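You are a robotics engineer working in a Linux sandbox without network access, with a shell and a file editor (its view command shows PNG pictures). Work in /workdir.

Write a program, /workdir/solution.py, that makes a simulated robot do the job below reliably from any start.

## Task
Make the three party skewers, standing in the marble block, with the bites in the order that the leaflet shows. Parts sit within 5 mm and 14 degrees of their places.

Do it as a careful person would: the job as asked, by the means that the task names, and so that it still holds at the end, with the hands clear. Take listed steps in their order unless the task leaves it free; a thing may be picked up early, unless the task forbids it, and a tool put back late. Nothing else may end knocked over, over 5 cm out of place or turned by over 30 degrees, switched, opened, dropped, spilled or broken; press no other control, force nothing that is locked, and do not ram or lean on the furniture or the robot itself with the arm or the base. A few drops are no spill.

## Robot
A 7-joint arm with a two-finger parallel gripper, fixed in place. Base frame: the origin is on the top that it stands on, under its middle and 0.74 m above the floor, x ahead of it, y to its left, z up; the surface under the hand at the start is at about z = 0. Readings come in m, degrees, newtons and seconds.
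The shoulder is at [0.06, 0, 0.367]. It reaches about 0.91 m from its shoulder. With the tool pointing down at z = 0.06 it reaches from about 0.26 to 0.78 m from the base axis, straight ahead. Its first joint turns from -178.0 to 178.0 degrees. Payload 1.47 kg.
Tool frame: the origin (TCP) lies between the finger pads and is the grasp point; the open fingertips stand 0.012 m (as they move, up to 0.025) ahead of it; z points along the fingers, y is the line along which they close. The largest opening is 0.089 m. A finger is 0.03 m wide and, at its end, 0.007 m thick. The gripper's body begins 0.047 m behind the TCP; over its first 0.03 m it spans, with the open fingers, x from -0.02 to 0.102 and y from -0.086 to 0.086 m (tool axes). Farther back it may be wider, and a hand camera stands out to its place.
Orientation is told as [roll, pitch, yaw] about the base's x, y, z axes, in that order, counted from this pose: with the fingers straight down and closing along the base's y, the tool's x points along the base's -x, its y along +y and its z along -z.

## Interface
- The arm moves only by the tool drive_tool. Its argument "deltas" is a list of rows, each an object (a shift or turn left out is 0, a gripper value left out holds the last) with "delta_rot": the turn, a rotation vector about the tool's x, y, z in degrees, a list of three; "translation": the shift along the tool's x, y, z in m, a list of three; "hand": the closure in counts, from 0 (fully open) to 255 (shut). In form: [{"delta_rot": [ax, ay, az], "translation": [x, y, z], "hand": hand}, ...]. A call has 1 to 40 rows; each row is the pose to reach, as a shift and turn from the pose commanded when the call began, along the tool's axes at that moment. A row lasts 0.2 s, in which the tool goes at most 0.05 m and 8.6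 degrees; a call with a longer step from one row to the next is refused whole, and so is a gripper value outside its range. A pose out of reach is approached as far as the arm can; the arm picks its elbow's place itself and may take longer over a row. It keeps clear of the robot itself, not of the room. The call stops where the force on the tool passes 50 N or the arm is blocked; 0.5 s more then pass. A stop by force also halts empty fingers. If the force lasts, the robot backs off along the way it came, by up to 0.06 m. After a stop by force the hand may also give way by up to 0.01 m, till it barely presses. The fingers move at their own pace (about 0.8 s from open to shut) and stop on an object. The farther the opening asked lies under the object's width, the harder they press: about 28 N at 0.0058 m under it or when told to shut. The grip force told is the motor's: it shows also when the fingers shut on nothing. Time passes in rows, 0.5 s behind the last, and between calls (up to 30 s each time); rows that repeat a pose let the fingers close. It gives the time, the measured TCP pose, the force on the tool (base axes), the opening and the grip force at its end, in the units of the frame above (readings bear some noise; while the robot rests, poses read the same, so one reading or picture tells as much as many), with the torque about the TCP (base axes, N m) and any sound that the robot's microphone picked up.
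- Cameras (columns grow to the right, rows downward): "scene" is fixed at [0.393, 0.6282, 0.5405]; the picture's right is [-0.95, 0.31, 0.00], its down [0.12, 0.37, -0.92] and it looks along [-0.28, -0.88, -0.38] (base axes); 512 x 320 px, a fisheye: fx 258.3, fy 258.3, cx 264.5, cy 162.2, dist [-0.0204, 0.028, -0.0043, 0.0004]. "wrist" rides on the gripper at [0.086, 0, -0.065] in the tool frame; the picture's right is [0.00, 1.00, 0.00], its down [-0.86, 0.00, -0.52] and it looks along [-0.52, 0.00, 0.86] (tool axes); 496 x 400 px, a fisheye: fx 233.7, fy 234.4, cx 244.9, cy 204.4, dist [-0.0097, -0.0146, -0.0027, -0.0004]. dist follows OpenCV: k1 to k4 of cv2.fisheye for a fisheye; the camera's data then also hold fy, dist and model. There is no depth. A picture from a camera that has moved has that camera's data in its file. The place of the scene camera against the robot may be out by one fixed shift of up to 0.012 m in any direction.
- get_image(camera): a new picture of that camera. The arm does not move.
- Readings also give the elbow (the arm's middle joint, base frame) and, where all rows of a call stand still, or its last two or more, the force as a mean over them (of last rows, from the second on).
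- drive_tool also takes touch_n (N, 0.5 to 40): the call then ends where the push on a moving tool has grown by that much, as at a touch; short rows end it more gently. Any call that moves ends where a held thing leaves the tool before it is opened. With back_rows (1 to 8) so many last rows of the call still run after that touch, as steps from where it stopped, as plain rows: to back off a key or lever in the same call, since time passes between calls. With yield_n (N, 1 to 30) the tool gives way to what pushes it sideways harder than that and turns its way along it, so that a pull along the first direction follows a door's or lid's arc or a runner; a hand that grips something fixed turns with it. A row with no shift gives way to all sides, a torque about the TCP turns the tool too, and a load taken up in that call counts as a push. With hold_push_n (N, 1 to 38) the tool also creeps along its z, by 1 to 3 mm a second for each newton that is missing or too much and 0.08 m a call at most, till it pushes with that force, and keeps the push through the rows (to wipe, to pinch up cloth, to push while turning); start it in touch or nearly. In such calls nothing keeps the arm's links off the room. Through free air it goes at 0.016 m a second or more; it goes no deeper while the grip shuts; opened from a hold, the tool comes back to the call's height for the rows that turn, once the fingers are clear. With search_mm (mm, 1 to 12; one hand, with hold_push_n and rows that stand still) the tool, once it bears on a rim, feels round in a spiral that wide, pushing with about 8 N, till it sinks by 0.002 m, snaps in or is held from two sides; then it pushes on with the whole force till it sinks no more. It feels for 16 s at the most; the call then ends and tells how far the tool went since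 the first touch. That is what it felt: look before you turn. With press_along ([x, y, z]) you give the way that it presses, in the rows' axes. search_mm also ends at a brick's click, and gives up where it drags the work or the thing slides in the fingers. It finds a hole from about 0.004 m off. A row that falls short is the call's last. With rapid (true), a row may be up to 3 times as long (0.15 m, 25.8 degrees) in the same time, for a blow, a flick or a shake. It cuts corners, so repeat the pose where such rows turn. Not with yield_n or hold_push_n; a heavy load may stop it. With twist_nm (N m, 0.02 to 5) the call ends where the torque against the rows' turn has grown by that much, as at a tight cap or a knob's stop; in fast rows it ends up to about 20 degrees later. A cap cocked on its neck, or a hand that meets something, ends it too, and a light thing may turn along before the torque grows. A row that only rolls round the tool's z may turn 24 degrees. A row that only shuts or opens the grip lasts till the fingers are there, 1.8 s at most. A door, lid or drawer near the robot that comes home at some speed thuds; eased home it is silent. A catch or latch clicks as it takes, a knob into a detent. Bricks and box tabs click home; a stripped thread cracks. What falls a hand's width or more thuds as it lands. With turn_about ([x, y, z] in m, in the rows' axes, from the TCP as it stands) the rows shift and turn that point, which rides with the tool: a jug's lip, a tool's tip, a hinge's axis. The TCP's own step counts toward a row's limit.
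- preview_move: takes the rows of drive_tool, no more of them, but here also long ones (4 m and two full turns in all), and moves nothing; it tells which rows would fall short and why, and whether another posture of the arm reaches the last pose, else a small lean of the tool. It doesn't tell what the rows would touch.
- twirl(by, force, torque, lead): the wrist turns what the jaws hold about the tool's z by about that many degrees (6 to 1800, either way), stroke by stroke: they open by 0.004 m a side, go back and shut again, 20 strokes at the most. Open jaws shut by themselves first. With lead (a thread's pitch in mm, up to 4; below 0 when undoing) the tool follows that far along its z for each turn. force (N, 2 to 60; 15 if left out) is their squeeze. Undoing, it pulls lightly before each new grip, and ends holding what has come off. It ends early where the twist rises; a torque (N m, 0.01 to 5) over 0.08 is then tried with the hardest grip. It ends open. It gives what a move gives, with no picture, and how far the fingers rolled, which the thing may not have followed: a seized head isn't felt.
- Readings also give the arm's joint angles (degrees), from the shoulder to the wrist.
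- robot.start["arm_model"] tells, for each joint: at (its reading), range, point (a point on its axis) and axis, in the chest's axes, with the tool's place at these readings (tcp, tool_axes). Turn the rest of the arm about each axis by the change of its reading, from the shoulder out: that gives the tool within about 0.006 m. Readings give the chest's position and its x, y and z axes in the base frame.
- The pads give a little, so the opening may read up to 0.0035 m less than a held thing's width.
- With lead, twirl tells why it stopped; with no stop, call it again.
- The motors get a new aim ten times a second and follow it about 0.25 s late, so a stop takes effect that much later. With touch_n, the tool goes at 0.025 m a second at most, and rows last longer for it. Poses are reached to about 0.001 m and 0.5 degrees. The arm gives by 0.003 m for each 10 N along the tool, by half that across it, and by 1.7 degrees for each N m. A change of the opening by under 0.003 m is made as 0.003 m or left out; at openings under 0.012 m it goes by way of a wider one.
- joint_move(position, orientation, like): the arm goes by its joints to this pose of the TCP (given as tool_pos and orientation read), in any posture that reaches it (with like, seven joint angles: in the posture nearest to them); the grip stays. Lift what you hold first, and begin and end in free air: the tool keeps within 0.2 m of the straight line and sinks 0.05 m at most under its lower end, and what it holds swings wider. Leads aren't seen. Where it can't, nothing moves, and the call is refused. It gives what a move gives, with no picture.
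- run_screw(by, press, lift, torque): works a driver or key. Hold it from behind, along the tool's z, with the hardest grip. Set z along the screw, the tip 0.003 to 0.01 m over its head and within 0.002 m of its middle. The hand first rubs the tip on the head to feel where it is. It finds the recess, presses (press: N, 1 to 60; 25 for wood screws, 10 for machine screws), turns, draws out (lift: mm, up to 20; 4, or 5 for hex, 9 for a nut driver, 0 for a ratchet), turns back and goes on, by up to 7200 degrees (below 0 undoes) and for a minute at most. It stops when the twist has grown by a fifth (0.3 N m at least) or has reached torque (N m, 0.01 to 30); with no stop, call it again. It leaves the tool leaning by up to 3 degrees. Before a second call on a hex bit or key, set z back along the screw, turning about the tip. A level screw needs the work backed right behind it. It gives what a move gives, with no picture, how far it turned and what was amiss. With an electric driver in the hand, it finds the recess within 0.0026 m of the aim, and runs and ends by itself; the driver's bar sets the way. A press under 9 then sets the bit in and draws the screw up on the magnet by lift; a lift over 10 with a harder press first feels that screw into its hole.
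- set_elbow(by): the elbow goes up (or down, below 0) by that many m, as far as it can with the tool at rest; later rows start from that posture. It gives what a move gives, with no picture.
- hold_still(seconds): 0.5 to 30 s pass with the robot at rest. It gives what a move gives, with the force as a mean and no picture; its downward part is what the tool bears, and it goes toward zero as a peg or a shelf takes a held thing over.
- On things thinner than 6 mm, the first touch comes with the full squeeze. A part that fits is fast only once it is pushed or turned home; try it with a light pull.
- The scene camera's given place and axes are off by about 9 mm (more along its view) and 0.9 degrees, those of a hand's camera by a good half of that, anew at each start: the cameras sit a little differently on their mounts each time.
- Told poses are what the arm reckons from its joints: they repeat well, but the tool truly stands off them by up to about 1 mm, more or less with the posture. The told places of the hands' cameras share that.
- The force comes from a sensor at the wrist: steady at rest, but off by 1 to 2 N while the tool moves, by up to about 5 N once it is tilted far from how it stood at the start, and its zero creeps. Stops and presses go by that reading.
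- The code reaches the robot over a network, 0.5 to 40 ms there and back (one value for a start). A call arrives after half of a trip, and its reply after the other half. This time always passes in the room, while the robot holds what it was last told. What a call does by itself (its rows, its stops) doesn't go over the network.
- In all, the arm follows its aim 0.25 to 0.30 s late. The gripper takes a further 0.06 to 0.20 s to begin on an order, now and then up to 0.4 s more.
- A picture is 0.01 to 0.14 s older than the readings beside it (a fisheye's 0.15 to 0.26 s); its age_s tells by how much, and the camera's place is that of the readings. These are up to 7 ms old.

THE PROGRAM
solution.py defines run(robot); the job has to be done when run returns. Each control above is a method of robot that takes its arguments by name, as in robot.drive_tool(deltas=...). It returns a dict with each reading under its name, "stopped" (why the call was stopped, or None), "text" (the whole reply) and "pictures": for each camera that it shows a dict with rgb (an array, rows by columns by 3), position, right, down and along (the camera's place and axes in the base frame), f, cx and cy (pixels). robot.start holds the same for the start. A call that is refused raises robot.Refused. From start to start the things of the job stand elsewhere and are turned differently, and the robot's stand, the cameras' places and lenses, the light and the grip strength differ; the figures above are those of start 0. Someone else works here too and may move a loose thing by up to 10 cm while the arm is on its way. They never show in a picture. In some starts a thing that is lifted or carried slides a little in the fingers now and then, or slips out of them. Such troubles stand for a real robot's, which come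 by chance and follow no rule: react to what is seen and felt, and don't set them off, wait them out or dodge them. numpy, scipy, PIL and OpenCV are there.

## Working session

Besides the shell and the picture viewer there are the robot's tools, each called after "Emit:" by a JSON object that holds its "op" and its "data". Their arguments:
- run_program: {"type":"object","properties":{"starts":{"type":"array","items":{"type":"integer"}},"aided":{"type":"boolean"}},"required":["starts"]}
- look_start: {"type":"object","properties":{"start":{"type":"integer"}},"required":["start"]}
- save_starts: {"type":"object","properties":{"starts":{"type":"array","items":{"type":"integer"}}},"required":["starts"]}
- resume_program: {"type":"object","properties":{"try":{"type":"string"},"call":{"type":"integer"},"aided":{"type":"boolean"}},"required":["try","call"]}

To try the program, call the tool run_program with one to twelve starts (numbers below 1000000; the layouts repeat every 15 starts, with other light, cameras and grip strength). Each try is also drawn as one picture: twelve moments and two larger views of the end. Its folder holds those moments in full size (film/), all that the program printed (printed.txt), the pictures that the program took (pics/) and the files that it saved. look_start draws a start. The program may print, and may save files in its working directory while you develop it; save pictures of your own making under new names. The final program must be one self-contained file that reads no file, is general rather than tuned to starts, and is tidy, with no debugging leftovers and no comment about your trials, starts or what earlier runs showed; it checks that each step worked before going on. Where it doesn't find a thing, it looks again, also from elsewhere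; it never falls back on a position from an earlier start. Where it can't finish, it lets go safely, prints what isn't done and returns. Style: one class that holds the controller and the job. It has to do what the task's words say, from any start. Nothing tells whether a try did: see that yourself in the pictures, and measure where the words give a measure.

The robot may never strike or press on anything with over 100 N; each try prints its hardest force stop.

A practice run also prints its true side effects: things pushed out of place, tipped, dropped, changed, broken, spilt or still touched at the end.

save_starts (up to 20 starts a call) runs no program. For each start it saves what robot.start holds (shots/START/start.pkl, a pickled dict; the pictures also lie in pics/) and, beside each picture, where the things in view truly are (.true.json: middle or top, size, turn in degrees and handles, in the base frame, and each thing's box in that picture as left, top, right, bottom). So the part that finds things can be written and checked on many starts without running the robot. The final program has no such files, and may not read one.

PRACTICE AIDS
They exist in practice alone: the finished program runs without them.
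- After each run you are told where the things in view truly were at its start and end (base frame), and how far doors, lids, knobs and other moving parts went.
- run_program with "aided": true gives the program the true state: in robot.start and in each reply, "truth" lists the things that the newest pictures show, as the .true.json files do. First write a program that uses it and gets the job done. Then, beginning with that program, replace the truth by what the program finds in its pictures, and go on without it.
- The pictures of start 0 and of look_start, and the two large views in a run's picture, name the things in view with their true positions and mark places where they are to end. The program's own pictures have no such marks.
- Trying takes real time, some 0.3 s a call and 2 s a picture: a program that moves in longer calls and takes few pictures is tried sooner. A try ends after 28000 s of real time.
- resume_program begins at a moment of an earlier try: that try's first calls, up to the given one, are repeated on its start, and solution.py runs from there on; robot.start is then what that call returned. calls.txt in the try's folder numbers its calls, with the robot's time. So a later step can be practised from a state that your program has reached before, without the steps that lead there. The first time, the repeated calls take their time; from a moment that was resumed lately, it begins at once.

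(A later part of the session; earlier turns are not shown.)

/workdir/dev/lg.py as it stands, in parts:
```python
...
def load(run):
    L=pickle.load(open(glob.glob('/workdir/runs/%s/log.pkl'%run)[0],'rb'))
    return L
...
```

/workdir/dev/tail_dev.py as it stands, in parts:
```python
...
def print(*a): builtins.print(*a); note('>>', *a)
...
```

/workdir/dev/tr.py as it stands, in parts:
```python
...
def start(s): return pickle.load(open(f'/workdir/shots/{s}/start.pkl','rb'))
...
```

View /workdir/runs/031_start306/film.png

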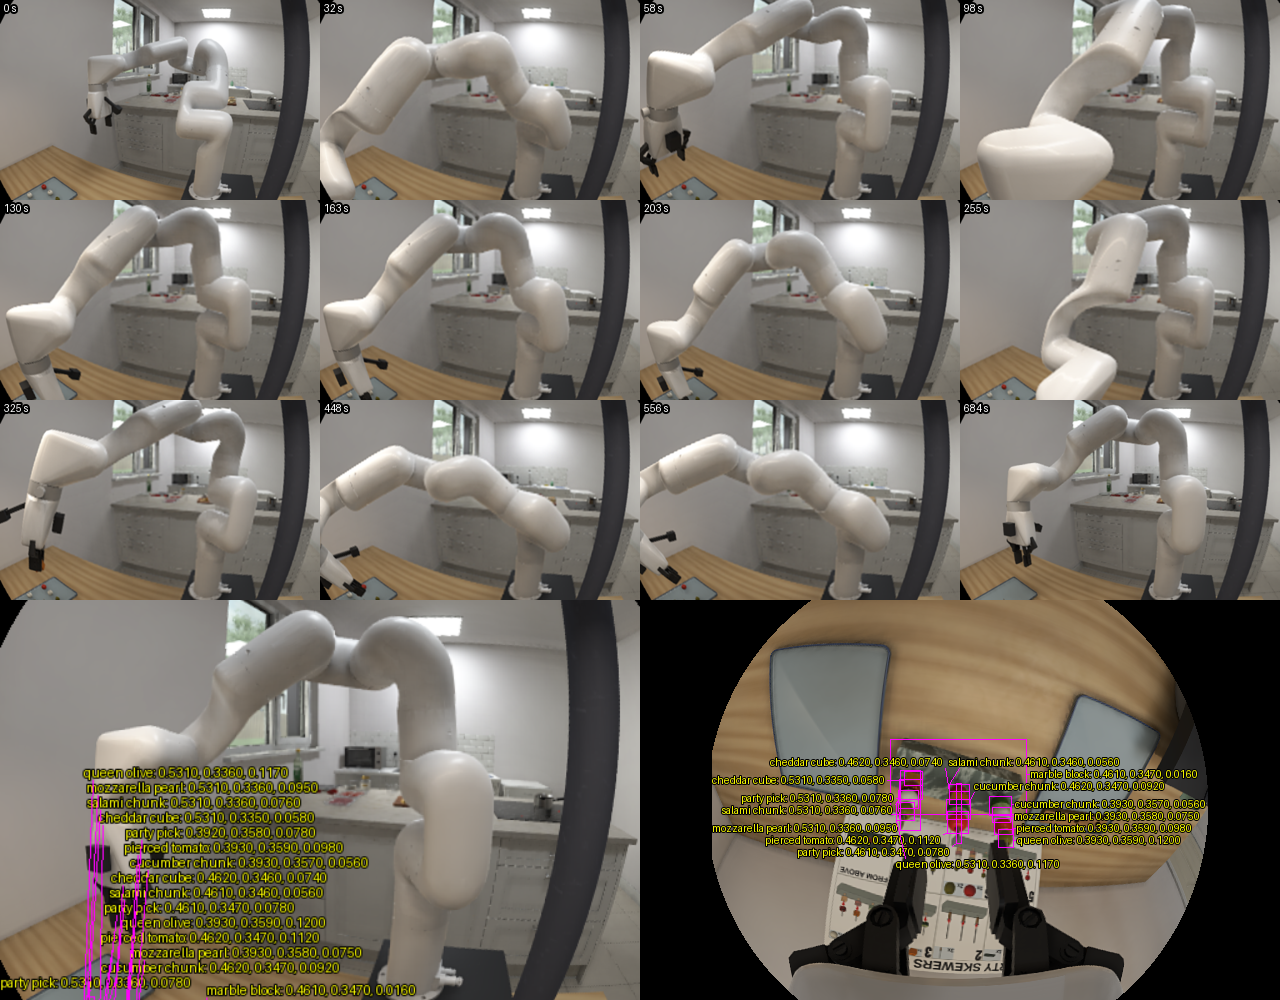

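View /workdir/runs/031_start310/film.png

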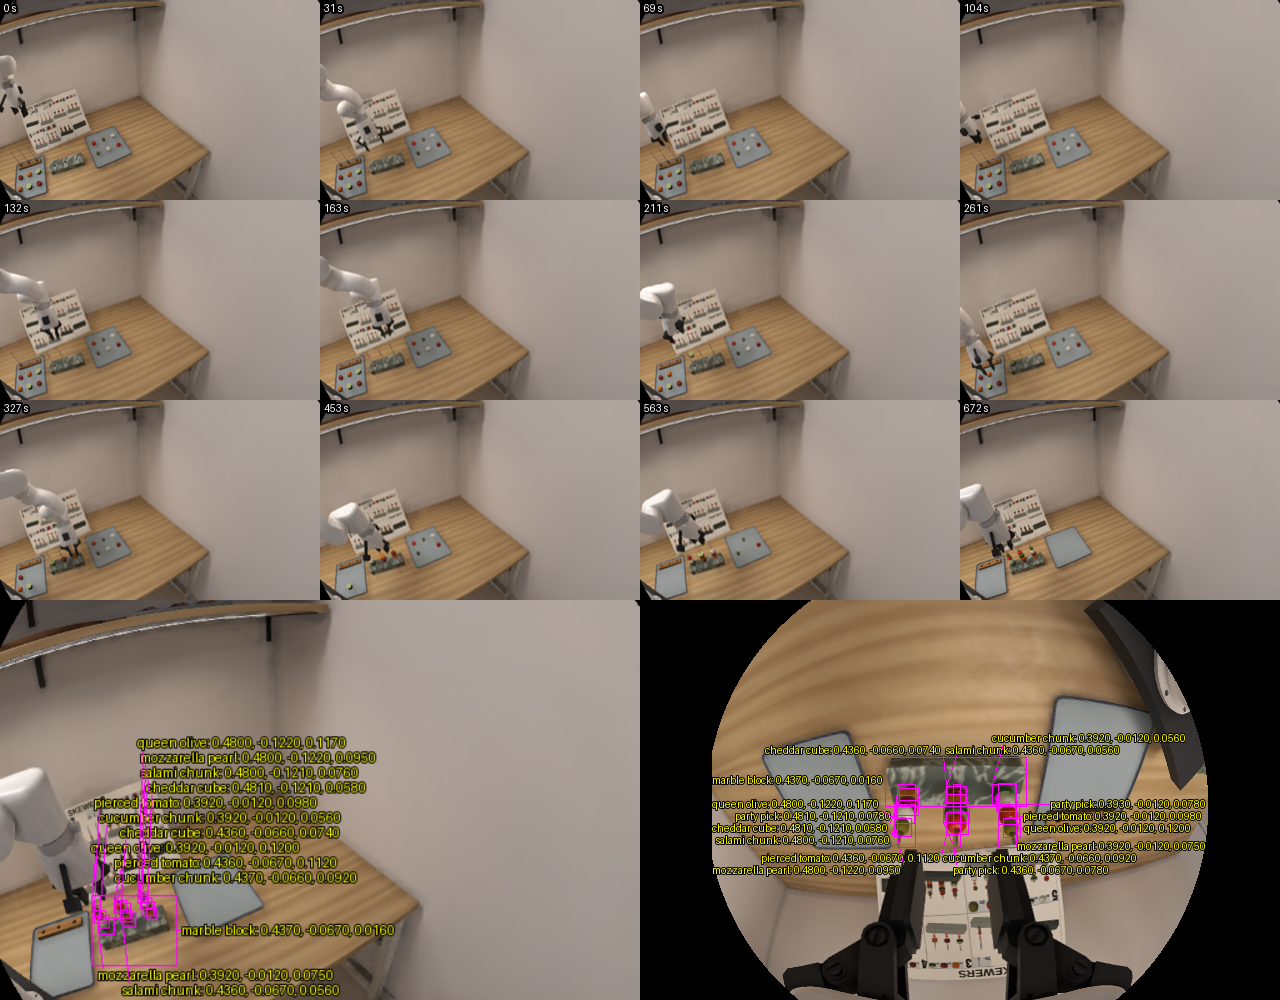

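```bash
cd /workdir/runs && awk '$2>=185 && $2<=222' 031_start310/calls.txt | tr '\n' ';'; echo; python - <<'E'
import glob,json,cv2,numpy as np
def mont(files,out,cols=4):
    ims=[]
    for f in files:
        im=cv2.resize(cv2.imread(f),(372,300)); j=json.load(open(f[:-4]+'.json'))
        cv2.putText(im,f.split('/')[0][-3:]+' '+f.split('/')[-1][:3]+' cam z=%.2f'%j['position'][2],(4,16),0,0.5,(0,255,255),1); ims.append(im)
    while len(ims)%cols: ims.append(ims[0]*0)
    cv2.imwrite(out,np.vstack([np.hstack(ims[i:i+cols]) for i in range(0,len(ims),cols)]))
F=sorted(glob.glob('031_start310/pics/*wrist.png')); print([f.split('/')[-1][:3] for f in F[26:44]])
mont(F[30:42],'/tmp/m310.png')
mont(sorted(glob.glob('031_start306/pics/*wrist.png'))[:8]+sorted(glob.glob('031_start303/pics/*wrist.png'))[:8],'/tmp/m306.png')
E
```

```text
128 186.2 s drive_tool;129 188.1 s joint_move;130 189.6 s hold_still;131 190.8 s joint_move;132 191.8 s hold_still;133 191.8 s get_image;134 192.7 s joint_move;135 193.8 s hold_still;136 193.8 s get_image;137 195.4 s joint_move;138 196.4 s hold_still;139 196.4 s get_image;140 197.4 s joint_move;141 198.4 s hold_still;142 198.4 s get_image;143 199.6 s drive_tool;144 200.9 s drive_tool;145 203.5 s joint_move;146 204.5 s hold_still;147 204.5 s get_image;148 211.2 s joint_move;149 212.5 s joint_move;150 213.5 s hold_still;151 213.5 s get_image;152 216.6 s drive_tool;
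['116', '119', '126', '131', '137', '141', '146', '149', '157', '160', '164', '167', '172', '177', '182', '185', '192', '196']
```

View /tmp/m310.png

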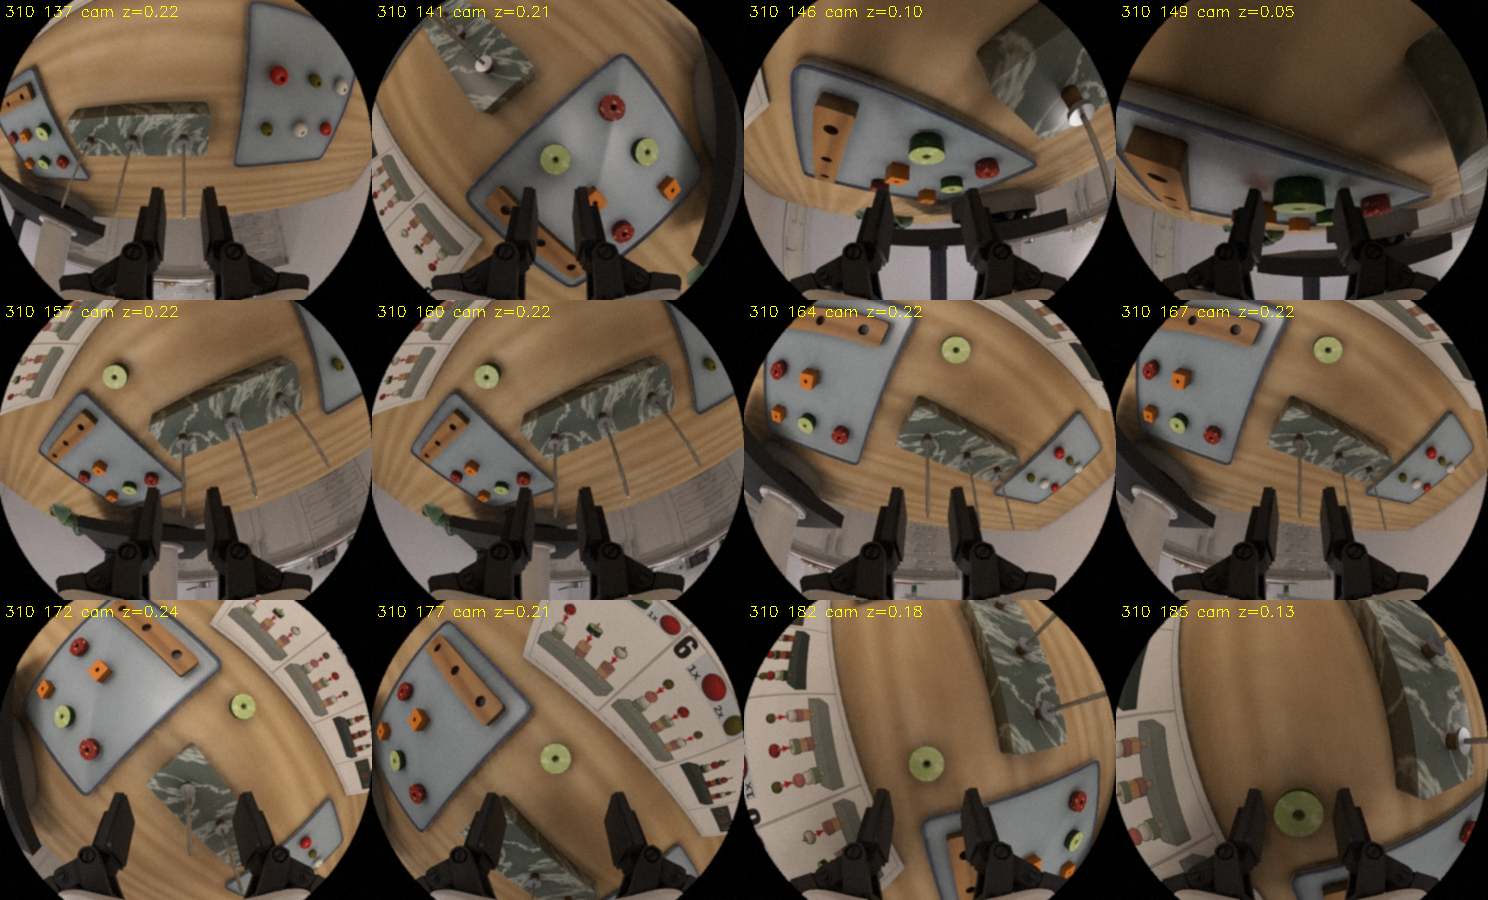

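View /tmp/m306.png

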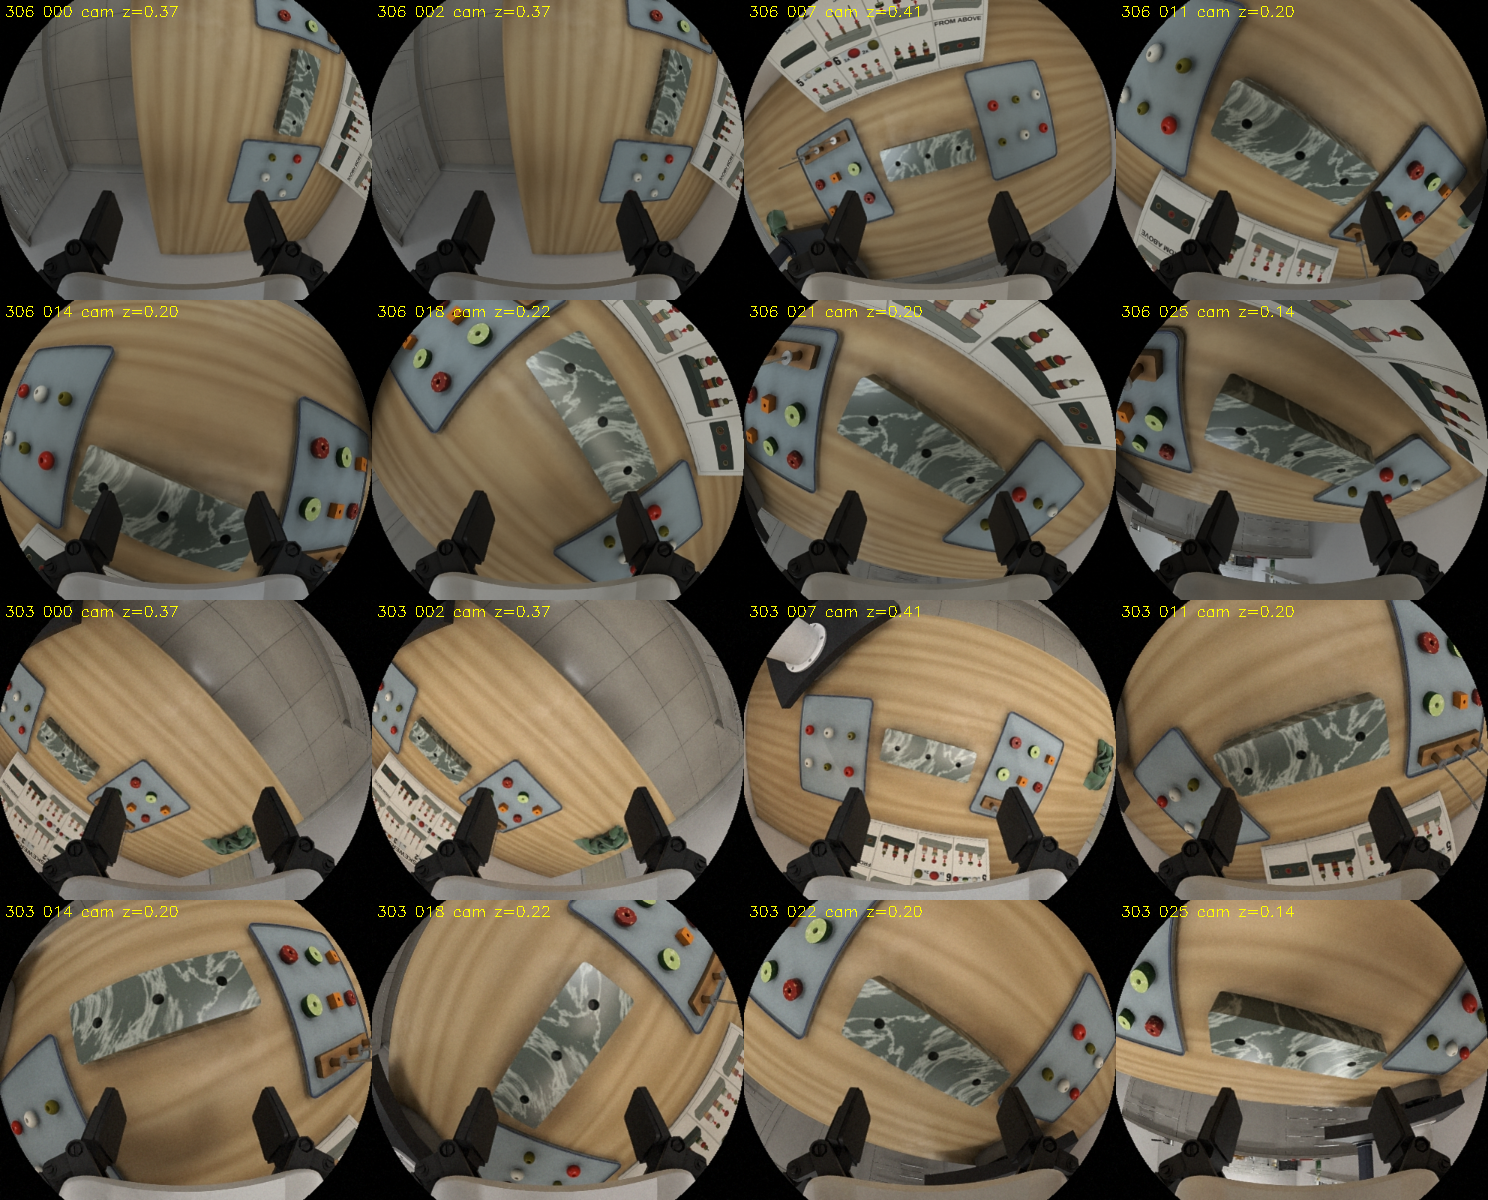

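```bash
cd /workdir && cp solution.py dev/final_031.py && cat > solution.py <<'E'
def run(robot):
    print(robot.start['text'][:900])
E
```

```text
(no output)
```

Emit:
{"op": "resume_program", "data": {"try": "031_start310", "call": 129}}

```text
start 310: the program ran to its end; ended at 188 s after 0 calls; force stops 0; side effects: none; picture: runs/032_start310/film.png
truly, at the start (base frame, m): marble block middle [0.437, -0.067, 0.016], turned -51.0 degrees; party pick middle [0.301, 0.238, 0.074], turned -48.0 degrees; cucumber chunk middle [0.214, 0.08, 0.012], turned -48.0 degrees; mozzarella pearl middle [0.61, -0.267, 0.015], turned -46.0 degrees; pierced tomato middle [0.656, -0.315, 0.016], turned -46.0 degrees; queen olive middle [0.565, -0.219, 0.015], turned -46.0 degrees; party pick middle [0.341, 0.193, 0.074], turned -48.0 degrees; salami chunk middle [0.258, 0.031, 0.012], turned -48.0 degrees; cheddar cube middle [0.17, 0.129, 0.014], turned -48.0 degrees; cucumber chunk middle [0.322, 0.088, 0.012], turned -48.0 degrees; pierced tomato middle [0.63, -0.157, 0.016], turned -46.0 degrees; party pick middle [0.381, 0.149, 0.074], turned -48.0 degrees; cheddar cube middle [0.278, 0.137, 0.014], turned -48.0 degrees; salami chunk middle [0.234, 0.186, 0.012], turned -48.0 degrees; mozzarella pearl middle [0.721, -0.253, 0.015], turned -46.0 degrees; queen olive middle [0.675, -0.205, 0.015], turned -46.0 degrees
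truly, at the end (base frame, m): marble block middle [0.437, -0.067, 0.016], turned -51.0 degrees; party pick middle [0.481, -0.121, 0.078], turned -70.0 degrees; cucumber chunk middle [0.214, 0.08, 0.012], turned -48.0 degrees; mozzarella pearl middle [0.61, -0.267, 0.015], turned -46.0 degrees; pierced tomato middle [0.656, -0.315, 0.016], turned -46.0 degrees; queen olive middle [0.565, -0.219, 0.015], turned -46.0 degrees; party pick middle [0.436, -0.067, 0.078], turned -107.0 degrees; salami chunk middle [0.258, 0.031, 0.012], turned -48.0 degrees; cheddar cube middle [0.17, 0.129, 0.014], turned -48.0 degrees; cucumber chunk middle [0.465, 0.094, 0.016], turned 2.0 degrees; pierced tomato middle [0.63, -0.157, 0.016], turned -46.0 degrees; party pick middle [0.393, -0.012, 0.078], turned 75.0 degrees; cheddar cube middle [0.278, 0.137, 0.014], turned -48.0 degrees; salami chunk middle [0.234, 0.186, 0.012], turned -48.0 degrees; mozzarella pearl middle [0.721, -0.253, 0.015], turned -46.0 degrees; queen olive middle [0.675, -0.205, 0.015], turned -46.0 degrees
clock: 188.1
tool_pos: [0.3951, 0.0189, 0.2529]
orientation: [0.5, -28.5, -139.2]
ft_force: [2.0, 0.2, 3.6]
wrist_torque: [0.1, 0.03, -0.06]
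grip_width: 0.0288
gripper_force: 0.1
joint angles: [8.1, -0.1, 4.3, 129.4, -14.0, 76.4, -22.1]
elbow: [0.111, 0.011, 0.6601]
chest position: [-0.0004, -0.0, 0.367]
chest axes: [[1.0, 0.0, 0.0002], [0.0, 1.0, 0.0], [-0.0002, 0.0, 1.0]]
heard: thud
stopped: the held thing left the tool; the commanded pose is now the measured one
```

```bash
cd /workdir && cp dev/final_031.py solution.py && cmp solution.py runs/031_start310/solution.py && echo restored
```

```text
restored
```

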